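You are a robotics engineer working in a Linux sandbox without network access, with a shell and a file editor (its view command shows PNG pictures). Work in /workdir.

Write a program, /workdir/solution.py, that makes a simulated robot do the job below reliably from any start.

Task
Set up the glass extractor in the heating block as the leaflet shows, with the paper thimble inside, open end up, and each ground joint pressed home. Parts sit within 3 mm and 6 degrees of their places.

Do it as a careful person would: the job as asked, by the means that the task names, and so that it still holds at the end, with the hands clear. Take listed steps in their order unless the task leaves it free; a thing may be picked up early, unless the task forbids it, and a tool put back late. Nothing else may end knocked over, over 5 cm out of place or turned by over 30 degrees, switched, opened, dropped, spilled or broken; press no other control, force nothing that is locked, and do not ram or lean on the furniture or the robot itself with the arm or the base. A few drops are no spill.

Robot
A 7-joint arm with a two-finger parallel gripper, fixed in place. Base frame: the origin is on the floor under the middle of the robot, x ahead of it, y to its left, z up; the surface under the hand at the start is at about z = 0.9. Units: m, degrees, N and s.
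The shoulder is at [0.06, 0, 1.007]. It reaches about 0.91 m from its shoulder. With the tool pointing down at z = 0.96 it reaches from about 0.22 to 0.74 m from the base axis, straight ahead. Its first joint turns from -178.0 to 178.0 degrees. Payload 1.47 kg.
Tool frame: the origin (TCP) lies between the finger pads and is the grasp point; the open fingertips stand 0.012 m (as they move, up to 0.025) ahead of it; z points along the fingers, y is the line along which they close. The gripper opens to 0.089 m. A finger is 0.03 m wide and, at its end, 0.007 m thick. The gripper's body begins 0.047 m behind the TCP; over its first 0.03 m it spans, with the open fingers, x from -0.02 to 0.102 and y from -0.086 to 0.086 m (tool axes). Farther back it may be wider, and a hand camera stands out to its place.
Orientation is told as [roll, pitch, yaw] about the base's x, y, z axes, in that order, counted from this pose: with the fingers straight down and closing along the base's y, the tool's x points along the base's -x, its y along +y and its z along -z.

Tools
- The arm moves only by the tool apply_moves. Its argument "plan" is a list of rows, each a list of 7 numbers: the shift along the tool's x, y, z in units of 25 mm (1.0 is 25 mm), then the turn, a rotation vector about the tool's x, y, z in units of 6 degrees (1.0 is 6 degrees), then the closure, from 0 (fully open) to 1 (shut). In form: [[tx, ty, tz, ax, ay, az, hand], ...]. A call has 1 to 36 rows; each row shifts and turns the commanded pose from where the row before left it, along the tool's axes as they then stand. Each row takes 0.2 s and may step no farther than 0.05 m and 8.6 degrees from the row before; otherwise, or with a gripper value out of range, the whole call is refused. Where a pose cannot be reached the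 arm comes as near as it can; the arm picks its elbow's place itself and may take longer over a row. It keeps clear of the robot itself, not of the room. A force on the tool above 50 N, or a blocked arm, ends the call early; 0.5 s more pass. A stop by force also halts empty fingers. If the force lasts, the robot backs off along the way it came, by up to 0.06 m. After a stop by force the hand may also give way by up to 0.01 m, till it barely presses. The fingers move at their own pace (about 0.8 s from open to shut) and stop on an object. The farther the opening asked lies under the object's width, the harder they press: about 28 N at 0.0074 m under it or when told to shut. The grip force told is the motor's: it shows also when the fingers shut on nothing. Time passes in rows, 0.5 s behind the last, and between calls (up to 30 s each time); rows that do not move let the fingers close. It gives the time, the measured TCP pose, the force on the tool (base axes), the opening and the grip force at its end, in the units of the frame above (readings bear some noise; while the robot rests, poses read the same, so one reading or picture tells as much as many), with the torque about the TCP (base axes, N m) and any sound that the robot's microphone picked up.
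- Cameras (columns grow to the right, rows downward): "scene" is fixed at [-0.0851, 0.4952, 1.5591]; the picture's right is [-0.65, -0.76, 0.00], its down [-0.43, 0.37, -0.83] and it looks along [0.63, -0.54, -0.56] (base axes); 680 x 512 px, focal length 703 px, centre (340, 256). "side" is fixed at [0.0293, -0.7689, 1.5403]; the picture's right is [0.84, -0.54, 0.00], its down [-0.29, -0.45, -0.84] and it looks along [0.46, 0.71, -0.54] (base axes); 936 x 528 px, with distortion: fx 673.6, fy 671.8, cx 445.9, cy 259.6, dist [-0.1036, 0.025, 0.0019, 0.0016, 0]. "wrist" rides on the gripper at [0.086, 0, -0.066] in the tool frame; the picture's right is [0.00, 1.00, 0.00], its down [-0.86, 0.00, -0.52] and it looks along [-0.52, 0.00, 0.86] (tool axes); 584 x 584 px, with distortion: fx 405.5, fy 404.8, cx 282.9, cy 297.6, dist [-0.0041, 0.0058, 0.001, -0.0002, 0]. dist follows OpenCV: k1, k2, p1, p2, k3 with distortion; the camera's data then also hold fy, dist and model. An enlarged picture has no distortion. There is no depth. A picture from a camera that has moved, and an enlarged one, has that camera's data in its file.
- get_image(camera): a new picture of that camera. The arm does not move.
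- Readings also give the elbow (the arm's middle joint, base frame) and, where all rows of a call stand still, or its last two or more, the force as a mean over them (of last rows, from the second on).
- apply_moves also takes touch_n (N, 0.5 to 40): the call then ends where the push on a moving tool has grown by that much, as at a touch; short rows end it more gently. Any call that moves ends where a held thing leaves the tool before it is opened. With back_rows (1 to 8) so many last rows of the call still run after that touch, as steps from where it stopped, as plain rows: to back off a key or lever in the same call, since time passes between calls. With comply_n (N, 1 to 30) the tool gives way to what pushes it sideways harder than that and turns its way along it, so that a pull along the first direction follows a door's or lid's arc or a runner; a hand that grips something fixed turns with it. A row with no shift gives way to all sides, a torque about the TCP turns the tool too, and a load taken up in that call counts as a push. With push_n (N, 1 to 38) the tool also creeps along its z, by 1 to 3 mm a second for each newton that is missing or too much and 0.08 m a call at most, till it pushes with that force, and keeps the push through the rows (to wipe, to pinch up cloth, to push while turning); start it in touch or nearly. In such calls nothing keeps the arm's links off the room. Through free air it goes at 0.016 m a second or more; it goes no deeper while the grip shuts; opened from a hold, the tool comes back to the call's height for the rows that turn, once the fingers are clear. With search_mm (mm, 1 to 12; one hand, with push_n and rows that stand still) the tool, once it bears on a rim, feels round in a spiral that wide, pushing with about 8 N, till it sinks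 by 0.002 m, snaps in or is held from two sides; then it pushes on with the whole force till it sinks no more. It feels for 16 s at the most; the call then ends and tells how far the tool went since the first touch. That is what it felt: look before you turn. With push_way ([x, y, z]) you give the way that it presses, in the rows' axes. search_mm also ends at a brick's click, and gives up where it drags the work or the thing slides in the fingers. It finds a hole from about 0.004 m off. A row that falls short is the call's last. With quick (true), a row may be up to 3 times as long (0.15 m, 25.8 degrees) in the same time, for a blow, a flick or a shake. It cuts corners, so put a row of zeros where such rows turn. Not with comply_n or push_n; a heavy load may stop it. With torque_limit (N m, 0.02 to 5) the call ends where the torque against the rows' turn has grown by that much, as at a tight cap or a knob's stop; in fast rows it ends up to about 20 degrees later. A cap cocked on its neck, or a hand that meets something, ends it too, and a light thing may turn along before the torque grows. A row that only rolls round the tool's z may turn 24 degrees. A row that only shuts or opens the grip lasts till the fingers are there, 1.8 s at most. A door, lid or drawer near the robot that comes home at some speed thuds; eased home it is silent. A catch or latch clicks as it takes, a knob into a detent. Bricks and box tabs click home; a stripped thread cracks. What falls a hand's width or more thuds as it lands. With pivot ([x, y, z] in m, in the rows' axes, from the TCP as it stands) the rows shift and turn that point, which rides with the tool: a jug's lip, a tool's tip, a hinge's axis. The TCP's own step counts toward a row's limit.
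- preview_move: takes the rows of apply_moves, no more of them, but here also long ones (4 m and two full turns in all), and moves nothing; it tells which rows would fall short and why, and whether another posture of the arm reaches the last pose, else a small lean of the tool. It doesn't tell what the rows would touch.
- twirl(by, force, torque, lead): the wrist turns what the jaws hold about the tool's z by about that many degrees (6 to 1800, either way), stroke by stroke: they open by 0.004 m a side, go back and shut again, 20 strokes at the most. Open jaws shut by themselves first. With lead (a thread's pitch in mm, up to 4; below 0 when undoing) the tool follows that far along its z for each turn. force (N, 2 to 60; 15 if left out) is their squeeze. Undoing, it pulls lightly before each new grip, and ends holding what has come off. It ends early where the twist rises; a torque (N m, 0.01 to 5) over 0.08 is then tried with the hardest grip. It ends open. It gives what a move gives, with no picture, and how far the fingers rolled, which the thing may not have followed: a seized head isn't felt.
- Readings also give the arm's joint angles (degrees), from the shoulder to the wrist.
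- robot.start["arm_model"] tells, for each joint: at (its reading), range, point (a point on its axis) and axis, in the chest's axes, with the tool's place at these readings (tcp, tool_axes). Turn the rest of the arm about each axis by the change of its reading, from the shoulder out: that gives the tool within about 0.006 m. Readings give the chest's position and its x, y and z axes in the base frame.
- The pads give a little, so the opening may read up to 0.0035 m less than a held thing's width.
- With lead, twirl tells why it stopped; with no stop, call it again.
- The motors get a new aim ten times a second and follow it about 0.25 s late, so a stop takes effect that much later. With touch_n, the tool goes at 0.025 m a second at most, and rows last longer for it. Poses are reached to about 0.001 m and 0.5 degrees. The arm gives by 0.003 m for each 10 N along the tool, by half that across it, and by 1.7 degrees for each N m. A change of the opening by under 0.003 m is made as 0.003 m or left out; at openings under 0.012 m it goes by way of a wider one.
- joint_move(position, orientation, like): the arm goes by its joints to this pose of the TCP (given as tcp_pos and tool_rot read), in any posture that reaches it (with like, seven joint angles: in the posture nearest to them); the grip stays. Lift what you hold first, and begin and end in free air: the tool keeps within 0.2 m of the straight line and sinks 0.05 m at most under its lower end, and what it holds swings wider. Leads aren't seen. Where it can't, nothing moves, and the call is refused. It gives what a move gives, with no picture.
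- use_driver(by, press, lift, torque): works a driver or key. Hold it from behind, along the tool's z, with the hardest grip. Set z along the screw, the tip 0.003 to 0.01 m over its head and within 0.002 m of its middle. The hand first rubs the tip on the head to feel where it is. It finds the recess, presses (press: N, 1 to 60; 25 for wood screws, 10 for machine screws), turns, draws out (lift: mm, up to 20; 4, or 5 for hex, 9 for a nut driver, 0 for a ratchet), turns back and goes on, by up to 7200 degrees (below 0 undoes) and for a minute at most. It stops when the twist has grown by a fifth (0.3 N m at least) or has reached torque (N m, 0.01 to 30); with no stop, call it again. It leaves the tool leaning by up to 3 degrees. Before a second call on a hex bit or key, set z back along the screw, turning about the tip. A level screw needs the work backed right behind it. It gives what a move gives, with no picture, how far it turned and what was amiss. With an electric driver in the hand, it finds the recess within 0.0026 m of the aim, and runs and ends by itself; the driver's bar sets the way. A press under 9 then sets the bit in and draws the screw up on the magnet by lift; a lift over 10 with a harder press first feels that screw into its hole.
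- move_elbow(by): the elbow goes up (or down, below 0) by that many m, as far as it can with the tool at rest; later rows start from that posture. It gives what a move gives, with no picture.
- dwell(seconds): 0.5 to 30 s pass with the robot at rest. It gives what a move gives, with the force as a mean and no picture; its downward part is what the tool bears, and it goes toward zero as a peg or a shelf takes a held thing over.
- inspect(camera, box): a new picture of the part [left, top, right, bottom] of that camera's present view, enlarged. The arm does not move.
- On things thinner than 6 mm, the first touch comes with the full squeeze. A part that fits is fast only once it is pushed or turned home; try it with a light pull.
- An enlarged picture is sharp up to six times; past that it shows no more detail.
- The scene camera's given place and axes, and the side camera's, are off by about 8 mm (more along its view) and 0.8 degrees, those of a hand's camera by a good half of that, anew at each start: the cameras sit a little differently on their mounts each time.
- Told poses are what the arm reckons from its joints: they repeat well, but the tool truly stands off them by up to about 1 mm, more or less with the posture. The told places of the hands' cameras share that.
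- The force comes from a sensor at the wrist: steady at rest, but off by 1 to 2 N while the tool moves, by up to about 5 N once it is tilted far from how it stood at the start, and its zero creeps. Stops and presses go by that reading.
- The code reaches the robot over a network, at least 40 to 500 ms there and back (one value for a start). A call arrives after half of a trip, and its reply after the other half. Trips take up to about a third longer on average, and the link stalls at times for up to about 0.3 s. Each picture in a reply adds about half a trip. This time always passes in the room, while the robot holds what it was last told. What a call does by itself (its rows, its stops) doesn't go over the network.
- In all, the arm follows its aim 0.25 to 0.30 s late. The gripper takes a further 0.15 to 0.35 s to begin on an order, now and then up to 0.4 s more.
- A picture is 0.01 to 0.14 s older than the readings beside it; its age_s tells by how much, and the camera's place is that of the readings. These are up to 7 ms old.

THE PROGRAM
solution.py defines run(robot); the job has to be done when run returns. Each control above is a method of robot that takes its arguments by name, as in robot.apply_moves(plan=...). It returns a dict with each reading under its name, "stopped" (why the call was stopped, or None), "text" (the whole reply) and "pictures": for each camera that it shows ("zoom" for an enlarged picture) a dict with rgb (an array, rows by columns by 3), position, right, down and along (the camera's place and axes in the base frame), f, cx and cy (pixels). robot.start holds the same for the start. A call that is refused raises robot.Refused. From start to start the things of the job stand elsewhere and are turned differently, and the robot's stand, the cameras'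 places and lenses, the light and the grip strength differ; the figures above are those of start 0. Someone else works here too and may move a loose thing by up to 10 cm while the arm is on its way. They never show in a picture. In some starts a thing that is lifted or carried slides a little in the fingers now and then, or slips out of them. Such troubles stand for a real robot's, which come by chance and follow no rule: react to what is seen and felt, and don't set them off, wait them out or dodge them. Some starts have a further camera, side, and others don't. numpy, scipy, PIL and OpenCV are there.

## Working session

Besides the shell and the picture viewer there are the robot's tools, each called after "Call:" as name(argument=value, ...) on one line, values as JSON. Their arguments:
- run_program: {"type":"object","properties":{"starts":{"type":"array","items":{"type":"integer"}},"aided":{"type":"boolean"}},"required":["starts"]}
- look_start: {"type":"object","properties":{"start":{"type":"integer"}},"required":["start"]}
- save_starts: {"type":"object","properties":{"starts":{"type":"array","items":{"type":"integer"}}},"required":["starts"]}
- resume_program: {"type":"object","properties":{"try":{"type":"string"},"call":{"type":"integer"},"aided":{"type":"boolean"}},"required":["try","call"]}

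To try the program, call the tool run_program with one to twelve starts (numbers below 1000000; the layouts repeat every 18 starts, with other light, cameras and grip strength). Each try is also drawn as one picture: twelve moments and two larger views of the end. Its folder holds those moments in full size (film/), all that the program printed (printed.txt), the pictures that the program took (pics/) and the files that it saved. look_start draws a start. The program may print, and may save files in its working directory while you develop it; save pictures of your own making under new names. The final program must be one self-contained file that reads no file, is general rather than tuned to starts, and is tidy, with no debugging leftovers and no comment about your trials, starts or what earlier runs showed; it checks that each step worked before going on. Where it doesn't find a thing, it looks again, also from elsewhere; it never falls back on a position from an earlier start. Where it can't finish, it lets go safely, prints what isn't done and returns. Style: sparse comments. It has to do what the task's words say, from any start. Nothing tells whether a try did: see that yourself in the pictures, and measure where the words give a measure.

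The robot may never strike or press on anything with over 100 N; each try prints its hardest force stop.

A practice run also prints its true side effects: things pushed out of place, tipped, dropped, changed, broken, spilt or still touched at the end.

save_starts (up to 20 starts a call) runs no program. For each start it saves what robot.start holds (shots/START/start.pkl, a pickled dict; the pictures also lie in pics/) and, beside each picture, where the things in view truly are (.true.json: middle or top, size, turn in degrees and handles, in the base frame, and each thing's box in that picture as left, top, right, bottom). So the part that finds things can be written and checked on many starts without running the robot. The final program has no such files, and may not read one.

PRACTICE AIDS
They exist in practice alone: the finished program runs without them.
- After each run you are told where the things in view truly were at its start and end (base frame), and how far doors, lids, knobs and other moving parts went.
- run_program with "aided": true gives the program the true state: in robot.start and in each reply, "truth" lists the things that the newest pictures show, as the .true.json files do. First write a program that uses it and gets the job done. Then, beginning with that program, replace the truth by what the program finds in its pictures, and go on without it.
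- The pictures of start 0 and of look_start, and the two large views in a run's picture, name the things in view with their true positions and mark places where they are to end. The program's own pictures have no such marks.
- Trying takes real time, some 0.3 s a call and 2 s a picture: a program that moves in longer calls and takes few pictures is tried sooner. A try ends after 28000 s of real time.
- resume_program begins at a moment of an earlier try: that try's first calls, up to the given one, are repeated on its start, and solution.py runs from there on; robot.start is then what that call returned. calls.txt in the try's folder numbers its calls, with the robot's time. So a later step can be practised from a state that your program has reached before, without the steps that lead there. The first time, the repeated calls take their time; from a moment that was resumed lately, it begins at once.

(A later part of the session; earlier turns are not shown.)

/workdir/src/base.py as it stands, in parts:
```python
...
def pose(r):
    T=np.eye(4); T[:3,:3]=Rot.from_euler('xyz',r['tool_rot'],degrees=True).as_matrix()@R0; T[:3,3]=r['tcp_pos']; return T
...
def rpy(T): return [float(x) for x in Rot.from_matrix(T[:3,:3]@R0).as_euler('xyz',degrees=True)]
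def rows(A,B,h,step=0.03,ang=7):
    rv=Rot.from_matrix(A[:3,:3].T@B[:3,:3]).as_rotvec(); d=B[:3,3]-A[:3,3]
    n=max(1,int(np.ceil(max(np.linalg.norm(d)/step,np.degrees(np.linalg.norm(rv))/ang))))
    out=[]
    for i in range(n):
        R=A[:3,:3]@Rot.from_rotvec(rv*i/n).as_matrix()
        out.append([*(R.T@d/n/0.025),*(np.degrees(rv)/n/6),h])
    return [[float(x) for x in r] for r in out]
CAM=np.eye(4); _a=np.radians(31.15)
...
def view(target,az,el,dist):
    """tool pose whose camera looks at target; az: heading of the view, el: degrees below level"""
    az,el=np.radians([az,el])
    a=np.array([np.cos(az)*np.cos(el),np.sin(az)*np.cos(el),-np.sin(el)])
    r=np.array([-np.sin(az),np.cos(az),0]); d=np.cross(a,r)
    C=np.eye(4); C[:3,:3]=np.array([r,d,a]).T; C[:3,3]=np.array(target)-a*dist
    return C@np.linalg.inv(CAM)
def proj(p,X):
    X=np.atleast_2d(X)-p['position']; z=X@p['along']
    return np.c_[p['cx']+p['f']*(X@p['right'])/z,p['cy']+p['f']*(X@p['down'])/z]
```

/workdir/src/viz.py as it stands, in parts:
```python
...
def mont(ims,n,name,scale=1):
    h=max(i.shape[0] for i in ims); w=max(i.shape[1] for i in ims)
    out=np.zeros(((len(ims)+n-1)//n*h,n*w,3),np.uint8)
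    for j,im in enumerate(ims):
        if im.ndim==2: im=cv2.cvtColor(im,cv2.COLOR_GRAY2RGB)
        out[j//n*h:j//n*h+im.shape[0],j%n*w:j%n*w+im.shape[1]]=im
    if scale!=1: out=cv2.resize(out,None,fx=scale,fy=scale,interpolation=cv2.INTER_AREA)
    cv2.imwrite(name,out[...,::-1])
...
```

View /workdir/tmp/a.png

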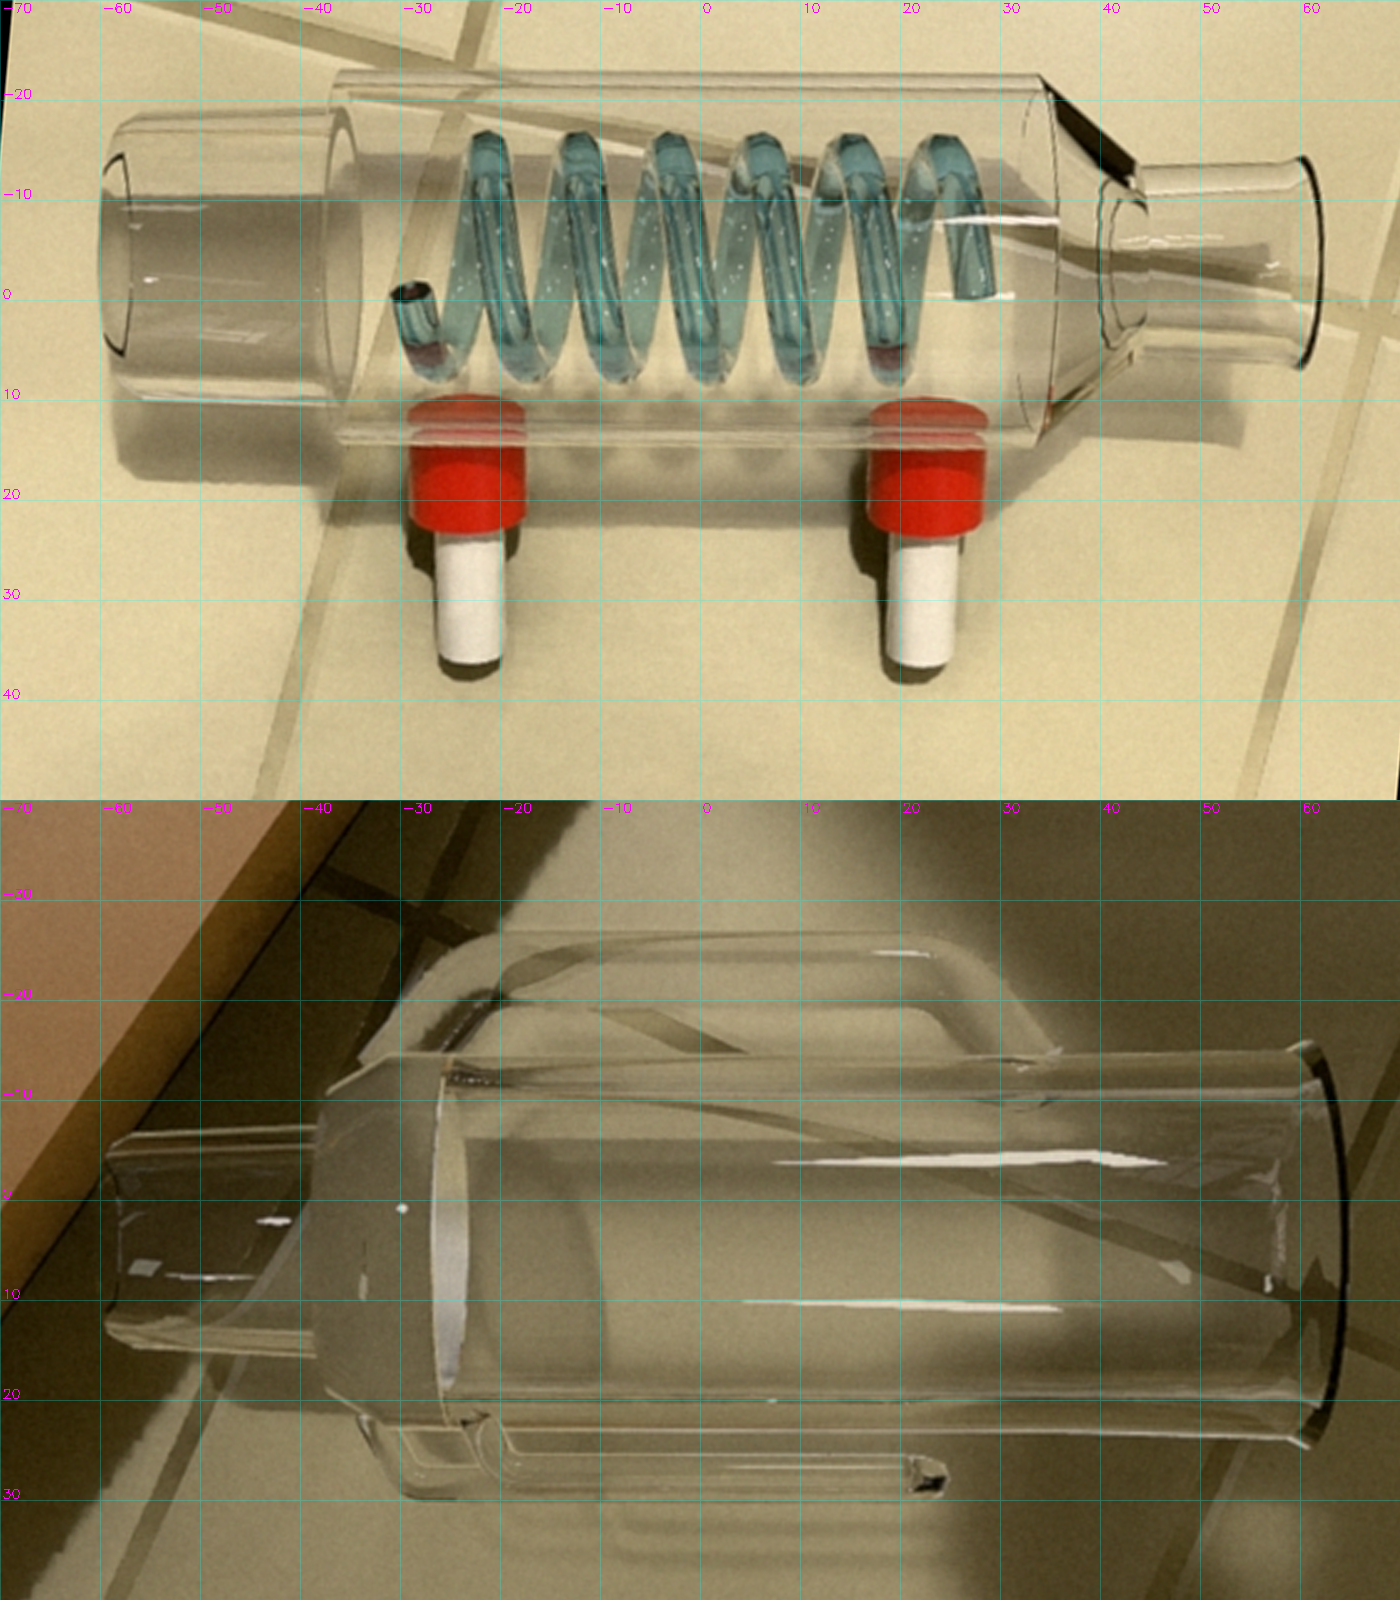

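```bash
cd /workdir; cat src/base.py > solution.py; cat >> solution.py <<'E'
def run(robot):
    log=[]
    T=view([0.67,-0.09,0.965],0,30,0.3)
    T=view([0.67,-0.09,0.965],10,32,0.3)
    r=robot.joint_move(position=[float(x) for x in T[:3,3]],orientation=rpy(T))
    log.append(robot.get_image(camera='wrist')['pictures']['wrist'])
    for b in [(180,190,390,400),(300,190,520,410),(300,350,520,570)]:
        log.append(robot.inspect(camera='wrist',box=list(b))['pictures']['zoom'])
    pickle.dump(log,open('log.pkl','wb'))
E
```

```text
(no output)
```

Call:
run_program(starts=[0], aided=true)

```text
start 0: the program ran to its end; ended at 4 s after 5 calls; force stops 0; side effects: none; picture: runs/005_start0/film.png
truly, at the start (base frame, m): heating block middle [0.53, -0.064, 0.923], turned -91.0 degrees; extraction flask middle [0.454, 0.128, 0.942], turned 47.0 degrees; paper thimble middle [0.341, 0.145, 0.93], turned -100.0 degrees; extractor body middle [0.625, -0.334, 0.918], turned 114.0 degrees; coil condenser middle [0.404, -0.078, 0.915], turned 15.0 degrees; drying tube middle [0.521, -0.375, 0.948], turned -101.0 degrees; glassware holder middle [0.536, -0.297, 0.918], turned -101.0 degrees; leaflet middle [0.733, 0.06, 1.033], turned -90.0 degrees
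truly, at the end (base frame, m): heating block middle [0.53, -0.064, 0.923], turned -91.0 degrees; extraction flask middle [0.454, 0.128, 0.942], turned 47.0 degrees; paper thimble middle [0.341, 0.145, 0.93], turned -100.0 degrees; extractor body middle [0.625, -0.334, 0.918], turned 114.0 degrees; coil condenser middle [0.404, -0.078, 0.915], turned 15.0 degrees; drying tube middle [0.521, -0.375, 0.948], turned -101.0 degrees; glassware holder middle [0.536, -0.297, 0.918], turned -101.0 degrees; leaflet middle [0.733, 0.06, 1.033], turned -90.0 degrees
```

```bash
cd /workdir; python3 -c "
import sys; sys.path.insert(0,'src')
from viz import *; import pickle
L=pickle.load(open('runs/005_start0/log.pkl','rb'))
mont([cv2.resize(l['rgb'][::-1,::-1],None,fx=1.5,fy=1.5,interpolation=cv2.INTER_CUBIC) for l in L[1:3]],2,'tmp/a.png')
"
```

```text
(no output)
```

View /workdir/tmp/a.png

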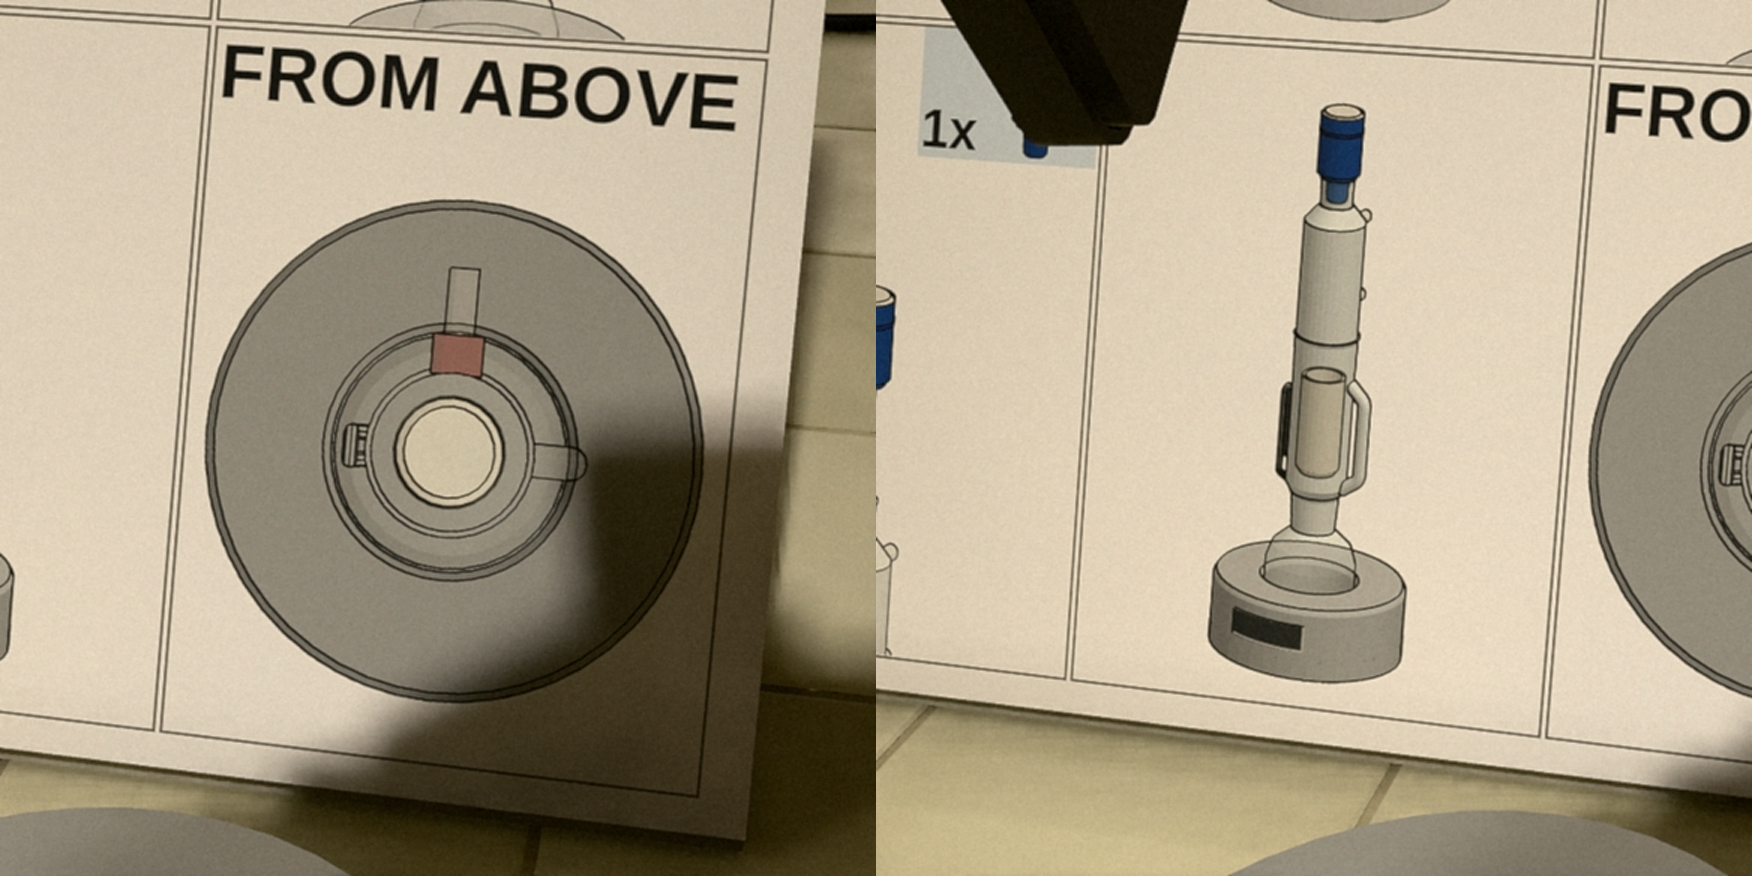

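```bash
cd /workdir
cat > src/kin.py <<'E'
def skew(a):
    return np.array([[0, -a[2], a[1]], [a[2], 0, -a[0]], [-a[1], a[0], 0]])


class Arm:
    def __init__(self, start):
        m = start['arm_model']
        axes, origin = np.array(start['chest axes']).T, np.array(start['chest position'])
        self.at = np.radians(m['at'])
        self.low, self.high = np.radians(m['range']).T
        self.point = np.array(m['point']) @ axes.T + origin
        self.axis = np.array(m['axis']) @ axes.T
        self.axis /= np.linalg.norm(self.axis, axis=1)[:, None]
        self.tool = pose(start)
        self.K = np.array([skew(a) for a in self.axis])

    def chain(self, q):
        d = (q - self.at)[:, :, None, None]
        turn = np.eye(3) + np.sin(d) * self.K + (1 - np.cos(d)) * (self.K @ self.K)
        E = np.tile(np.eye(4), (len(q), 7, 1, 1))
        E[:, :, :3, :3] = turn
        E[:, :, :3, 3] = self.point - (turn @ self.point[:, :, None])[..., 0]
        for j in range(1, 7):
            E[:, j] = E[:, j - 1] @ E[:, j]
        return E

    def fk(self, q):
        return self.chain(np.atleast_2d(q))[:, 6] @ self.tool

    def ik(self, T, q, steps=40, margin=0.06):
        q = np.array(q, float)
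        for _ in range(steps):
            E = self.chain(q)
            now = E[:, 6] @ self.tool
            ax = (E[:, :, :3, :3] @ self.axis[:, :, None])[..., 0]
            pt = (E[:, :, :3, :3] @ self.point[:, :, None])[..., 0] + E[:, :, :3, 3]
            J = np.concatenate([np.cross(ax, now[:, None, :3, 3] - pt), 0.3 * ax], 2).transpose(0, 2, 1)
            err = np.c_[T[:, :3, 3] - now[:, :3, 3], 0.3 * Rot.from_matrix(T[:, :3, :3] @ now[:, :3, :3].transpose(0, 2, 1)).as_rotvec()]
            size = np.linalg.norm(err, axis=1)
            if size.max() < 3e-4: break
            free = np.ones_like(q)
            for _ in range(2):
                Jf = J * free[:, None]
                dq = (Jf.transpose(0, 2, 1) @ np.linalg.solve(Jf @ Jf.transpose(0, 2, 1) + 4e-4 * np.eye(6), err[..., None]))[..., 0]
                free *= ~(((q >= self.high - margin) & (dq > 0)) | ((q <= self.low + margin) & (dq < 0)))
            dq *= np.minimum(1, 0.4 / np.maximum(np.abs(dq).max(1), 1e-9))[:, None]
            q = np.clip(q + dq, self.low + margin, self.high - margin)
        return q, size < 1e-3
E
cat > src/exp.py <<'E'
class Bot:
    def __init__(s,robot):
        s.robot=robot; s.r=robot.start; s.h=0; s.log=[]
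        if 'arm_model' in robot.start: s.arm=Arm(robot.start)
        else: s.arm=Arm(pickle.load(open('/workdir/shots/0/start.pkl','rb')))
    def show(s,tag,r):
        s.r=r; print(tag,{k:r.get(k) for k in ['tcp_pos','tool_rot','ft_force','mean force','torque','grip_width','grip_force','stopped']},[l for l in r['text'].split('\n') if l.split(':')[0] not in ('time_s','tcp_pos','tool_rot','ft_force','torque','grip_width','grip_force','joint angles','elbow','chest position','chest axes','mean force') and not l.startswith('joints allow')])
        return r
    def T(s): return pose(s.r)
    def go(s,B,h=None,step=0.03,tag='go',**k):
        if h is not None: s.h=h
        return s.show(tag,s.robot.apply_moves(plan=rows(s.T(),B,s.h,step),**k))
    def by(s,d,**k):
        B=s.T(); B[:3,3]+=d; return s.go(B,**k)
    def grip(s,w):
        s.h=float(np.clip(1-w/0.089,0,1)); return s.show('grip',s.robot.apply_moves(plan=[[0,0,0,0,0,0,s.h]]*3))
    def jm(s,T):
        q0=np.radians(s.r['joint angles']); az=np.arctan2(T[1,3],T[0,3]-0.06)
        seeds=np.array([[az,-0.2,0,1.6,a,1.5,b] for a in(-1,0,1) for b in (-2.5,-1.2,0,1.2,2.5)])
        q,ok=s.arm.ik(np.tile(T,(len(seeds),1,1)),seeds)
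        c=np.abs(q[:,2])+0.3*np.abs(q[:,4])+0.2*np.abs(q[:,6])+100*~ok
        q=q[np.argmin(c)]
        r=s.robot.joint_move(position=[float(x) for x in T[:3,3]],orientation=rpy(T),like=[float(x) for x in np.degrees(q)])
        print('like',np.degrees(q).round(1),ok.any(),r['joint angles'])
        return s.show('jm',r)
    def pic(s,cam,X,size,tag=''):
        p=s.robot.start['pictures'][cam] if cam!='wrist' and cam in s.robot.start.get('pictures',{}) else None
        if cam=='wrist':
            C=s.T()@CAM; p=dict(position=C[:3,3],right=C[:3,0],down=C[:3,1],along=C[:3,2],f=405,cx=283,cy=297)
        elif p is None: p=pickle.load(open('/workdir/shots/0/start.pkl','rb'))['pictures'][cam]
        u,v=proj(p,X)[0]; h=p['f']*size/2/((np.array(X)-p['position'])@p['along'])
        r=s.robot.inspect(camera=cam,box=[int(max(0,u-h)),int(max(0,v-h)),int(u+h),int(v+h)])
        s.log.append((tag,s.r,r['pictures']['zoom'],r.get('truth')))
        for t in r.get('truth',[]):
            if t['name'] not in('leaflet','glassware holder'): print('   ',t['name'],t['centre'],t['yaw'],t['tilt'],t['foot_top_z'])
        pickle.dump(s.log,open('log.pkl','wb'))
def frame(p,z,x):
    z=np.array(z,float); z/=np.linalg.norm(z); x=np.array(x,float); x-=z*(x@z); x/=np.linalg.norm(x)
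    T=np.eye(4); T[:3,:3]=np.array([x,np.cross(z,x),z]).T; T[:3,3]=p; return T
def dr(a): a=np.radians(a); return np.array([np.cos(a),np.sin(a),0])
UP=np.array([0,0,1.])
E
cat src/base.py src/kin.py src/exp.py > solution.py; cat >> solution.py <<'E'
def run(robot):
    b=Bot(robot)
    b.jm(frame([0.454,0.128,1.15],-UP,dr(100)))
    b.go(frame([0.454,0.128,0.987],-UP,dr(100)))
    b.grip(0.05); b.grip(0.02)
    b.pic('wrist',[0.454,0.128,0.95],0.12)
    b.by([0,0,0.09])
    b.show('dwell',robot.dwell(seconds=1))
    b.go(frame([0.53,-0.064,1.077],-UP,dr(100)))
    b.pic('wrist',[0.53,-0.064,0.99],0.15)
    b.by([0,0,-0.05])
    b.by([0,0,-0.045],step=0.002,touch_n=4)
    b.pic('side',[0.53,-0.064,0.97],0.15)
    b.grip(0.06)
    b.by([0,0,0.12])
    b.pic('side',[0.53,-0.064,0.97],0.15)
    # condenser: tilted grasp
    ax=dr(105); c=np.array([0.397,-0.080,0.919])-0.004*dr(15)
    c=np.array([0.404,-0.078,0.919])-0.0115*dr(15)
    top=c+ax*0.0595
    g=top-ax*0.006+UP*0.003
    z=-(ax+UP)/2**.5
    G=frame(g,z,UP)
    P=G.copy(); P[:3,3]+=UP*0.15
    b.jm(P); b.grip(0.05)
    P[:3,3]=g+UP*0.04; b.go(P)
    b.go(G,step=0.004,touch_n=5)
    b.pic('scene',g,0.15)
    b.grip(0.0)
    b.pic('wrist',c,0.16)
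    b.by([0,0,0.1])
    b.show('dwell',robot.dwell(seconds=1))
    b.pic('wrist',c+[0,0,0.1],0.16)
    b.pic('scene',g+[0,0,0.1],0.2)
E
```

```text
(no output)
```

Call:
run_program(starts=[0], aided=true)

```text
start 0: the program ran to its end; ended at 47 s after 26 calls; force stops 0; side effects: none; picture: runs/006_start0/film.png
truly, at the start (base frame, m): heating block middle [0.53, -0.064, 0.923], turned -91.0 degrees; extraction flask middle [0.454, 0.128, 0.942], turned 47.0 degrees; paper thimble middle [0.341, 0.145, 0.93], turned -100.0 degrees; extractor body middle [0.625, -0.334, 0.918], turned 114.0 degrees; coil condenser middle [0.404, -0.078, 0.915], turned 15.0 degrees; drying tube middle [0.521, -0.375, 0.948], turned -101.0 degrees; glassware holder middle [0.536, -0.297, 0.918], turned -101.0 degrees; leaflet middle [0.733, 0.06, 1.033], turned -90.0 degrees
truly, at the end (base frame, m): heating block middle [0.53, -0.064, 0.923], turned -91.0 degrees; extraction flask middle [0.531, -0.063, 0.956], turned 48.0 degrees; paper thimble middle [0.341, 0.145, 0.93], turned -100.0 degrees; extractor body middle [0.625, -0.334, 0.918], turned 114.0 degrees; coil condenser middle [0.394, -0.02, 0.915], turned 7.0 degrees; drying tube middle [0.521, -0.375, 0.948], turned -101.0 degrees; glassware holder middle [0.536, -0.297, 0.918], turned -101.0 degrees; leaflet middle [0.733, 0.06, 1.033], turned -90.0 degrees
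row 11: the force on the tool changed by as much as was asked; the commanded pose now lies on the row's line, as far along as the tool got"} ["stopped in row 11: the force on the tool changed by as much as was asked; the commanded pose now lies on the row's line, as far along as the tool got"]
    heating block [0.53, -0.064, 0.923] -91.0 0 [0.9, 0.946]
    extraction flask [0.531, -0.063, 0.956] 48.0 0 [0.914, 0.999]
    paper thimble [0.341, 0.145, 0.93] -100.0 0 [0.9, 0.96]
    extractor body [0.625, -0.334, 0.918] 114.0 89 [0.89, 0.947]
    coil condenser [0.404, -0.078, 0.915] 15.0 90 [0.886, 0.943]
    drying tube [0.521, -0.375, 0.948] -101.0 0 [0.921, 0.976]
grip {'tcp_pos': [0.3795, -0.0293, 0.9283], 'tool_rot': [0.0, 44.9, 105.2], 'ft_force': [-1.3, -1.5, 3.0], 'mean force': [-1.32, -1.03, 2.09], 'torque': [0.09, -0.12, 0.13], 'grip_width': 0.0381, 'grip_force': 27.7, 'stopped': None} []
    heating block [0.53, -0.064, 0.923] -91.0 0 [0.9, 0.946]
    extraction flask [0.531, -0.063, 0.956] 48.0 0 [0.914, 0.999]
    paper thimble [0.341, 0.145, 0.93] -100.0 0 [0.9, 0.96]
    extractor body [0.625, -0.334, 0.918] 114.0 89 [0.89, 0.947]
    coil condenser [0.404, -0.078, 0.915] 15.0 90 [0.886, 0.943]
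    drying tube [0.521, -0.375, 0.948] -101.0 0 [0.921, 0.976]
go {'tcp_pos': [0.3785, -0.0294, 1.027], 'tool_rot': [0.1, 44.9, 105.3], 'ft_force': [-0.8, -1.4, -0.4], 'mean force': None, 'torque': [0.11, -0.09, 0.13], 'grip_width': 0.0381, 'grip_force': 0.1, 'stopped': None} []
dwell {'tcp_pos': [0.3786, -0.0295, 1.0267], 'tool_rot': [0.1, 44.9, 105.3], 'ft_force': [-1.3, -1.3, -0.1], 'mean force': [-1.18, -1.46, -0.19], 'torque': [0.13, -0.13, 0.17], 'grip_width': 0.0, 'grip_force': 20.2, 'stopped': None} []
    heating block [0.53, -0.064, 0.923] -91.0 0 [0.9, 0.946]
    extraction flask [0.531, -0.063, 0.956] 48.0 0 [0.914, 0.999]
    paper thimble [0.341, 0.145, 0.93] -100.0 0 [0.9, 0.96]
    extractor body [0.625, -0.334, 0.918] 114.0 89 [0.89, 0.947]
    coil condenser [0.394, -0.02, 0.915] 7.0 90 [0.886, 0.944]
    drying tube [0.521, -0.375, 0.948] -101.0 0 [0.921, 0.976]
    heating block [0.53, -0.064, 0.923] -91.0 0 [0.9, 0.946]
    extraction flask [0.531, -0.063, 0.956] 48.0 0 [0.914, 0.999]
    paper thimble [0.341, 0.145, 0.93] -100.0 0 [0.9, 0.96]
    extractor body [0.625, -0.334, 0.918] 114.0 89 [0.89, 0.947]
    coil condenser [0.394, -0.02, 0.915] 7.0 90 [0.886, 0.944]
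    drying tube [0.521, -0.375, 0.948] -101.0 0 [0.921, 0.976]
```

```bash
cd /workdir; cat > show.sh <<'E'
d=$(ls -d runs/* | tail -1); echo $d; cat $d/printed.txt | sed "s/'//g; s/, mean force: None//; s/, stopped: None//"
python3 -c "
import sys; sys.path.insert(0,'src')
from viz import *; import pickle
L=pickle.load(open('$d/log.pkl','rb'))
ims=[l[2]['rgb'] for l in L]
ims=[i[:,max(0,(i.shape[1]-584)//2):][:,:584] for i in ims]
mont(ims,4,'tmp/a.png',0.8)
"
E
bash show.sh
```

```text
runs/006_start0
like [ 19.2 -10.3  -1.1  97.8  -0.2  92.5 -81.8] True [17.6, -10.3, 0.4, 97.8, 0.0, 92.5, -82.2]
jm {tcp_pos: [0.4535, 0.1279, 1.1502], tool_rot: [0.0, -0.1, -79.8], ft_force: [0.2, -0.2, 0.0], torque: [0.04, 0.02, 0.0], grip_width: 0.0887, grip_force: 0.0} []
go {tcp_pos: [0.4545, 0.1281, 0.9863], tool_rot: [-0.1, -0.1, -79.9], ft_force: [0.3, -0.3, 0.4], torque: [0.04, 0.05, 0.01], grip_width: 0.0887, grip_force: 0.2} []
grip {tcp_pos: [0.4545, 0.1279, 0.9864], tool_rot: [0.0, -0.1, -80.4], ft_force: [0.2, -0.2, 0.4], mean force: [0.23, -0.12, 0.3], torque: [0.03, 0.04, 0.0], grip_width: 0.05, grip_force: 0.0} []
grip {tcp_pos: [0.4545, 0.1279, 0.9864], tool_rot: [0.0, -0.1, -80.4], ft_force: [0.4, 0.0, 0.7], mean force: [0.29, -0.11, 0.3], torque: [0.0, 0.04, 0.01], grip_width: 0.0303, grip_force: 27.3} []
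    heating block [0.53, -0.064, 0.923] -91.0 0 [0.9, 0.946]
    extraction flask [0.454, 0.128, 0.943] 47.0 0 [0.9, 0.986]
    paper thimble [0.341, 0.145, 0.93] -100.0 0 [0.9, 0.96]
    extractor body [0.625, -0.334, 0.918] 114.0 89 [0.89, 0.947]
    coil condenser [0.404, -0.078, 0.915] 15.0 90 [0.886, 0.943]
    drying tube [0.521, -0.375, 0.948] -101.0 0 [0.921, 0.976]
go {tcp_pos: [0.4547, 0.1278, 1.0768], tool_rot: [-0.1, -0.1, -80.4], ft_force: [0.2, -0.3, -0.6], torque: [0.04, 0.02, -0.01], grip_width: 0.0303, grip_force: 26.8} []
dwell {tcp_pos: [0.4547, 0.128, 1.0768], tool_rot: [0.0, -0.1, -80.4], ft_force: [0.5, -0.2, -0.7], mean force: [0.32, -0.19, -0.77], torque: [0.03, 0.08, -0.01], grip_width: 0.0303, grip_force: 26.1} []
go {tcp_pos: [0.5308, -0.0643, 1.0763], tool_rot: [0.0, 0.0, -79.9], ft_force: [0.7, 0.1, -0.7], torque: [-0.02, 0.09, 0.0], grip_width: 0.0303, grip_force: 26.2} []
    heating block [0.53, -0.064, 0.923] -91.0 0 [0.9, 0.946]
    extraction flask [0.53, -0.064, 1.032] 48.0 1 [0.989, 1.075]
    paper thimble [0.341, 0.145, 0.93] -100.0 0 [0.9, 0.96]
    extractor body [0.625, -0.334, 0.918] 114.0 89 [0.89, 0.947]
    coil condenser [0.404, -0.078, 0.915] 15.0 90 [0.886, 0.943]
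    drying tube [0.521, -0.375, 0.948] -101.0 0 [0.921, 0.976]
go {tcp_pos: [0.5308, -0.0641, 1.0261], tool_rot: [-0.1, 0.0, -79.9], ft_force: [0.0, -0.3, -0.6], torque: [0.05, 0.02, 0.0], grip_width: 0.0303, grip_force: 26.0} []
go {tcp_pos: [0.5313, -0.064, 1.0005], tool_rot: [0.0, 0.0, -79.9], ft_force: [0.5, -0.1, 0.6], torque: [0.04, 0.03, 0.0], grip_width: 0.0303, grip_force: 26.8, stopped: "stopped in row 16: the force on the tool changed by as much as was asked; the commanded pose now lies on the rows line, as far along as the tool got"} ["stopped in row 16: the force on the tool changed by as much as was asked; the commanded pose now lies on the rows line, as far along as the tool got"]
    heating block [0.53, -0.064, 0.923] -91.0 0 [0.9, 0.946]
    extraction flask [0.531, -0.063, 0.957] 48.0 0 [0.914, 1.0]
    paper thimble [0.341, 0.145, 0.93] -100.0 0 [0.9, 0.96]
    extractor body [0.625, -0.334, 0.918] 114.0 89 [0.89, 0.947]
    coil condenser [0.404, -0.078, 0.915] 15.0 90 [0.886, 0.943]
    drying tube [0.521, -0.375, 0.948] -101.0 0 [0.921, 0.976]
grip {tcp_pos: [0.5304, -0.0636, 1.0005], tool_rot: [0.0, 0.0, -79.9], ft_force: [0.6, 0.2, 0.0], mean force: [0.54, 0.0, 0.09], torque: [-0.03, 0.08, -0.01], grip_width: 0.0605, grip_force: 0.1} []
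go {tcp_pos: [0.5305, -0.064, 1.1198], tool_rot: [0.0, 0.0, -79.9], ft_force: [0.8, 0.1, -0.2], torque: [-0.01, 0.11, 0.0], grip_width: 0.0605, grip_force: 0.0} []
    heating block [0.53, -0.064, 0.923] -91.0 0 [0.9, 0.946]
    extraction flask [0.531, -0.063, 0.956] 48.0 0 [0.914, 0.999]
    paper thimble [0.341, 0.145, 0.93] -100.0 0 [0.9, 0.96]
    extractor body [0.625, -0.334, 0.918] 114.0 89 [0.89, 0.947]
    coil condenser [0.404, -0.078, 0.915] 15.0 90 [0.886, 0.943]
    drying tube [0.521, -0.375, 0.948] -101.0 0 [0.921, 0.976]
like [ 15.4 -34.    8.3 139.5 -40.3  83.1 105.3] True [13.5, -34.2, 9.6, 139.5, -39.6, 82.4, 104.5]
jm {tcp_pos: [0.3793, -0.0294, 1.0721], tool_rot: [0.0, 44.8, 105.0], ft_force: [-1.0, -1.2, -0.6], torque: [0.06, -0.11, 0.14], grip_width: 0.0605, grip_force: 0.0} []
grip {tcp_pos: [0.3793, -0.0295, 1.0719], tool_rot: [0.1, 44.8, 105.1], ft_force: [-0.9, -1.3, -0.2], mean force: [-1.09, -1.42, -0.37], torque: [0.12, -0.1, 0.13], grip_width: 0.0503, grip_force: 0.1} []
go {tcp_pos: [0.3787, -0.0289, 0.962], tool_rot: [0.0, 45.3, 104.8], ft_force: [-1.6, -1.1, -0.2], torque: [0.09, -0.17, 0.21], grip_width: 0.0503, grip_force: 0.0} []
go {tcp_pos: [0.3793, -0.0295, 0.9269], tool_rot: [-0.1, 45.2, 104.8], ft_force: [-1.5, -0.9, 0.4], torque: [0.08, -0.13, 0.16], grip_width: 0.0503, grip_force: 0.0, stopped: "stopped in row 11: the force on the tool changed by as much as was asked; the commanded pose now lies on the rows line, as far along as the tool got"} ["stopped in row 11: the force on the tool changed by as much as was asked; the commanded pose now lies on the rows line, as far along as the tool got"]
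    heating block [0.53, -0.064, 0.923] -91.0 0 [0.9, 0.946]
    extraction flask [0.531, -0.063, 0.956] 48.0 0 [0.914, 0.999]
    paper thimble [0.341, 0.145, 0.93] -100.0 0 [0.9, 0.96]
    extractor body [0.625, -0.334, 0.918] 114.0 89 [0.89, 0.947]
    coil condenser [0.404, -0.078, 0.915] 15.0 90 [0.886, 0.943]
    drying tube [0.521, -0.375, 0.948] -101.0 0 [0.921, 0.976]
grip {tcp_pos: [0.3795, -0.0293, 0.9283], tool_rot: [0.0, 44.9, 105.2], ft_force: [-1.3, -1.5, 3.0], mean force: [-1.32, -1.03, 2.09], torque: [0.09, -0.12, 0.13], grip_width: 0.0381, grip_force: 27.7} []
    heating block [0.53, -0.064, 0.923] -91.0 0 [0.9, 0.946]
    extraction flask [0.531, -0.063, 0.956] 48.0 0 [0.914, 0.999]
    paper thimble [0.341, 0.145, 0.93] -100.0 0 [0.9, 0.96]
    extractor body [0.625, -0.334, 0.918] 114.0 89 [0.89, 0.947]
    coil condenser [0.404, -0.078, 0.915] 15.0 90 [0.886, 0.943]
    drying tube [0.521, -0.375, 0.948] -101.0 0 [0.921, 0.976]
go {tcp_pos: [0.3785, -0.0294, 1.027], tool_rot: [0.1, 44.9, 105.3], ft_force: [-0.8, -1.4, -0.4], torque: [0.11, -0.09, 0.13], grip_width: 0.0381, grip_force: 0.1} []
dwell {tcp_pos: [0.3786, -0.0295, 1.0267], tool_rot: [0.1, 44.9, 105.3], ft_force: [-1.3, -1.3, -0.1], mean force: [-1.18, -1.46, -0.19], torque: [0.13, -0.13, 0.17], grip_width: 0.0, grip_force: 20.2} []
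    heating block [0.53, -0.064, 0.923] -91.0 0 [0.9, 0.946]
    extraction flask [0.531, -0.063, 0.956] 48.0 0 [0.914, 0.999]
    paper thimble [0.341, 0.145, 0.93] -100.0 0 [0.9, 0.96]
    extractor body [0.625, -0.334, 0.918] 114.0 89 [0.89, 0.947]
    coil condenser [0.394, -0.02, 0.915] 7.0 90 [0.886, 0.944]
    drying tube [0.521, -0.375, 0.948] -101.0 0 [0.921, 0.976]
    heating block [0.53, -0.064, 0.923] -91.0 0 [0.9, 0.946]
    extraction flask [0.531, -0.063, 0.956] 48.0 0 [0.914, 0.999]
    paper thimble [0.341, 0.145, 0.93] -100.0 0 [0.9, 0.96]
    extractor body [0.625, -0.334, 0.918] 114.0 89 [0.89, 0.947]
    coil condenser [0.394, -0.02, 0.915] 7.0 90 [0.886, 0.944]
    drying tube [0.521, -0.375, 0.948] -101.0 0 [0.921, 0.976]
```

View /workdir/tmp/a.png

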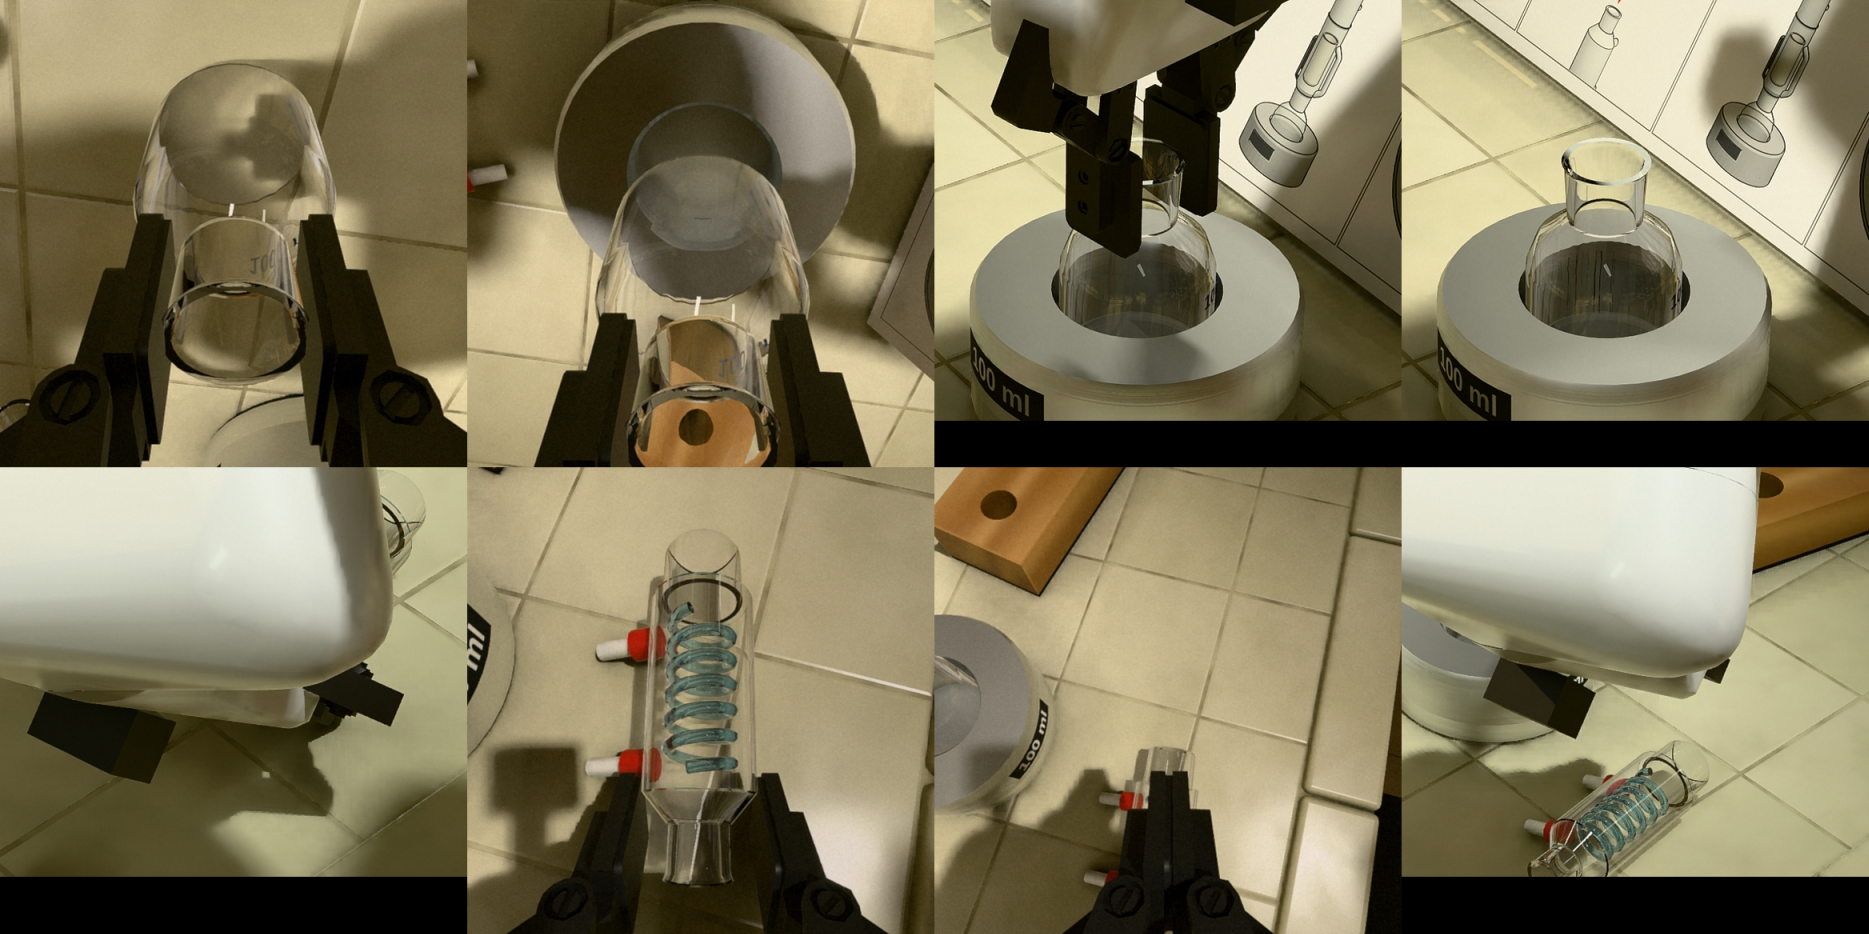

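```bash
cd /workdir; python3 - <<'E'
s=open('src/exp.py').read()
a=s.index("    def show("); b=s.index("    def T(s)")
s=s[:a]+'''    def show(s,tag,r):
        s.r=r
        ex=[l[:150] for l in r['text'].split('\\n') if l.split(':')[0] not in ('time_s','tcp_pos','tool_rot','ft_force','torque','grip_width','grip_force','joint angles','elbow','chest position','chest axes','mean force') and not l.startswith('joints allow')]
        if ex or tag not in('go','jm'): print(tag,r['tcp_pos'],r['tool_rot'],'F',r.get('mean force',r['ft_force']),'w',r['grip_width'],r['grip_force'],*[e.replace('the force on the tool changed by as much as was asked; the commanded pose now lies on the row','TOUCH')[:(40 if 'as much as' in e else 150)] for e in ex])
        return r
'''+s[b:]
s=s.replace("        print('like',np.degrees(q).round(1),ok.any(),r['joint angles'])\n","")
s=s.replace("if t['name'] not in('leaflet','glassware holder')","if tag and tag in t['name']")
s=s.replace("shots/0/start.pkl","shots/%d/start.pkl").replace("'/workdir/shots/%d/start.pkl'","'/workdir/shots/%d/start.pkl'%START")
s+='''
def carry(G,A,B): return B@np.linalg.inv(A)@G
def up(T,h): T=T.copy(); T[2,3]+=h; return T
'''
open('src/exp.py','w').write(s)
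E
cat src/base.py src/kin.py src/exp.py > solution.py; cat >> solution.py <<'E'
START=8
def run(robot):
    b=Bot(robot)
    B=np.array([0.509,0.129,0.914])
    b.jm(frame([0.462,0.275,1.15],-UP,dr(100)))
    b.go(frame([0.462,0.275,0.987],-UP,dr(100)),h=0.4)
    b.grip(0.02); b.by([0,0,0.07])
    b.go(frame(B+[0,0,0.143],-UP,dr(100)))
    b.by([0,0,-0.05]); b.by([0,0,-0.015],step=0.001,touch_n=3); b.grip(0.06); b.by([0,0,0.14])
    ax=dr(-103); c=np.array([0.4436,-0.0852,0.919])
    P=frame(c-0.06*ax,ax,dr(-13)*np.cos(np.radians(31))-UP*np.sin(np.radians(31)))
    G=frame(c+ax*(0.049+0.0064)+UP*0.0150,-(ax+UP),UP)
    b.jm(up(G,0.15)); b.grip(0.062); b.go(up(G,0.04)); b.go(G,step=0.004,touch_n=5)
    b.grip(0.0); G=b.T(); b.pic('wrist',c,0.16,'body')
    b.by([0,0,0.12]); b.show('dwell',robot.dwell(seconds=1)); b.pic('wrist',c+[0,0,0.12],0.16,'body')
    H=frame([0.552,-0.0663,0.914],UP,dr(0))
    for a in range(0,360,5):
        H=frame([0.552,-0.0663,0.914],UP,dr(a)); z=carry(G,P,H)[:3,2]
        if z[:2]@dr(25)[:2]>0.704: break
    GH=carry(G,P,H); print('yaw',a)
    b.jm(up(GH,0.1)); b.go(up(GH,0.03)); b.pic('wrist',H[:3,3]+[0,0,0.07],0.16,'body'); b.pic('scene',H[:3,3]+[0,0,0.07],0.16)
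    b.go(up(GH,-0.003),step=0.001,touch_n=5); b.pic('scene',H[:3,3]+[0,0,0.07],0.16,'body')
    b.grip(0.06); b.go(up(GH,0.1)); b.pic('scene',H[:3,3]+[0,0,0.07],0.16,'body')
    G=frame(H[:3,3]+UP*0.12,-UP,dr(a))
    b.jm(up(G,0.08)); b.go(G); b.grip(0); b.pic('wrist',H[:3,3]+[0,0,0.07],0.16,'body')
    S=frame(B+UP*0.063,UP,dr(94)); GS=carry(G,H,S)
    b.by([0,0,0.14]); b.jm(up(GS,0.07)); b.go(up(GS,0.03)); b.pic('wrist',S[:3,3]+[0,0,0.05],0.16,'body')
    b.go(up(GS,-0.005),step=0.001,touch_n=3); b.pic('scene',S[:3,3]+[0,0,0.03],0.1,'a')
    for f in (4,8,12,16,20,25):
        b.show('push %d'%f,robot.apply_moves(plan=[[0,0,0,0,0,0,1]]*5,push_n=f))
    b.pic('scene',S[:3,3]+[0,0,0.03],0.1,'a')
    b.grip(0.06); b.by([0,0,0.1]); b.pic('scene',S[:3,3]+[0,0,0.03],0.2,'a')
E
```

```text
(no output)
```

Call:
run_program(starts=[8], aided=true)

```text
start 8: the program ran to its end; ended at 77 s after 47 calls; force stops 0; side effects: none; picture: runs/007_start8/film.png
truly, at the start (base frame, m): heating block middle [0.509, 0.129, 0.923], turned 94.0 degrees; extraction flask middle [0.462, 0.275, 0.942], turned 127.0 degrees; paper thimble middle [0.54, 0.317, 0.93], turned -2.0 degrees; extractor body middle [0.447, -0.086, 0.918], turned -13.0 degrees; coil condenser middle [0.634, -0.177, 0.915], turned -172.0 degrees; drying tube middle [0.566, -0.226, 0.948], turned -85.0 degrees; glassware holder middle [0.559, -0.146, 0.918], turned -85.0 degrees
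truly, at the end (base frame, m): heating block middle [0.509, 0.129, 0.923], turned 94.0 degrees; extraction flask middle [0.51, 0.129, 0.956], turned 126.0 degrees; paper thimble middle [0.54, 0.317, 0.93], turned -2.0 degrees; extractor body middle [0.57, 0.006, 0.941], turned -14.0 degrees; coil condenser middle [0.634, -0.177, 0.915], turned -172.0 degrees; drying tube middle [0.566, -0.226, 0.948], turned -85.0 degrees; leaflet middle [0.77, 0.202, 1.033], turned -86.0 degrees; glassware holder middle [0.559, -0.146, 0.918], turned -85.0 degrees
0.086, 0.918] -13.0 89 [0.883, 0.952]
dwell [0.4317, -0.1393, 1.0549] [0.2, 44.9, -102.7] F [0.18, 0.34, -0.81] w 0.0408 26.3
    extractor body [0.446, -0.085, 1.037] -13.0 89 [1.002, 1.072]
yaw 355
    extractor body [0.556, -0.066, 1.004] -5.0 1 [0.943, 1.064]
go [0.5461, -0.0516, 1.0519] [0.0, -45.0, -64.1] F [0.2, -0.2, 0.3] w 0.0408 26.8 stopped in row 13: TOUCH's line, as far 
    extractor body [0.556, -0.067, 0.996] -5.0 2 [0.935, 1.056]
grip [0.5461, -0.0516, 1.052] [0.0, -45.0, -64.1] F [0.16, 0.08, -0.06] w 0.0597 0.0
    extractor body [0.57, 0.006, 0.941] -14.0 114 [0.887, 0.995]
grip [0.5509, -0.0662, 1.0333] [0.0, -0.2, 175.1] F [-0.21, 0.0, 0.01] w 0.0 22.3
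    extractor body [0.57, 0.006, 0.941] -14.0 114 [0.887, 0.995]
    extractor body [0.57, 0.006, 0.941] -14.0 114 [0.887, 0.995]
    heating block [0.509, 0.129, 0.923] 94.0 0 [0.9, 0.946]
    extraction flask [0.509, 0.129, 0.956] 128.0 0 [0.914, 0.999]
    paper thimble [0.54, 0.317, 0.93] -2.0 0 [0.9, 0.96]
    extractor body [0.57, 0.006, 0.941] -14.0 114 [0.887, 0.995]
    leaflet [0.77, 0.202, 1.033] -86.0 0 [0.9, 1.165]
    glassware holder [0.559, -0.146, 0.918] -85.0 0 [0.9, 0.936]
push 4 [0.5093, 0.1288, 1.0821] [-0.1, 0.1, -86.2] F [0.4, -0.01, -0.23] w 0.0 22.1
push 8 [0.5096, 0.1289, 1.0642] [-0.1, 0.1, -86.2] F [0.64, 0.28, -0.32] w 0.0 22.3
push 12 [0.5094, 0.1288, 1.0385] [-0.2, 0.1, -86.2] F [0.74, 0.16, -0.23] w 0.0 22.4
push 16 [0.5102, 0.1288, 1.0233] [0.6, 0.2, -86.2] F [-1.1, -0.64, 6.51] w 0.0 21.4
push 20 [0.5103, 0.1288, 1.0232] [0.7, 0.2, -86.2] F [-4.91, -2.32, 19.41] w 0.0 20.8
push 25 [0.5103, 0.1288, 1.0232] [0.8, 0.2, -86.2] F [-6.7, -2.84, 24.06] w 0.0 20.7
    heating block [0.509, 0.129, 0.923] 94.0 0 [0.9, 0.946]
    extraction flask [0.51, 0.129, 0.956] 128.0 0 [0.914, 0.999]
    paper thimble [0.54, 0.317, 0.93] -2.0 0 [0.9, 0.96]
    extractor body [0.57, 0.006, 0.941] -14.0 114 [0.887, 0.995]
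    leaflet [0.77, 0.202, 1.033] -86.0 0 [0.9, 1.165]
    glassware holder [0.559, -0.146, 0.918] -85.0 0 [0.9, 0.936]
grip [0.5111, 0.1294, 1.0225] [0.7, 0.1, -86.2] F [0.58, 0.19, 0.64] w 0.06 0.1
    heating block [0.509, 0.129, 0.923] 94.0 0 [0.9, 0.946]
    extraction flask [0.51, 0.129, 0.956] 126.0 0 [0.914, 0.999]
    paper thimble [0.54, 0.317, 0.93] -2.0 0 [0.9, 0.96]
    extractor body [0.57, 0.006, 0.941] -14.0 114 [0.887, 0.995]
    leaflet [0.77, 0.202, 1.033] -86.0 0 [0.9, 1.165]
    glassware holder [0.559, -0.146, 0.918] -85.0 0 [0.9, 0.936]
```

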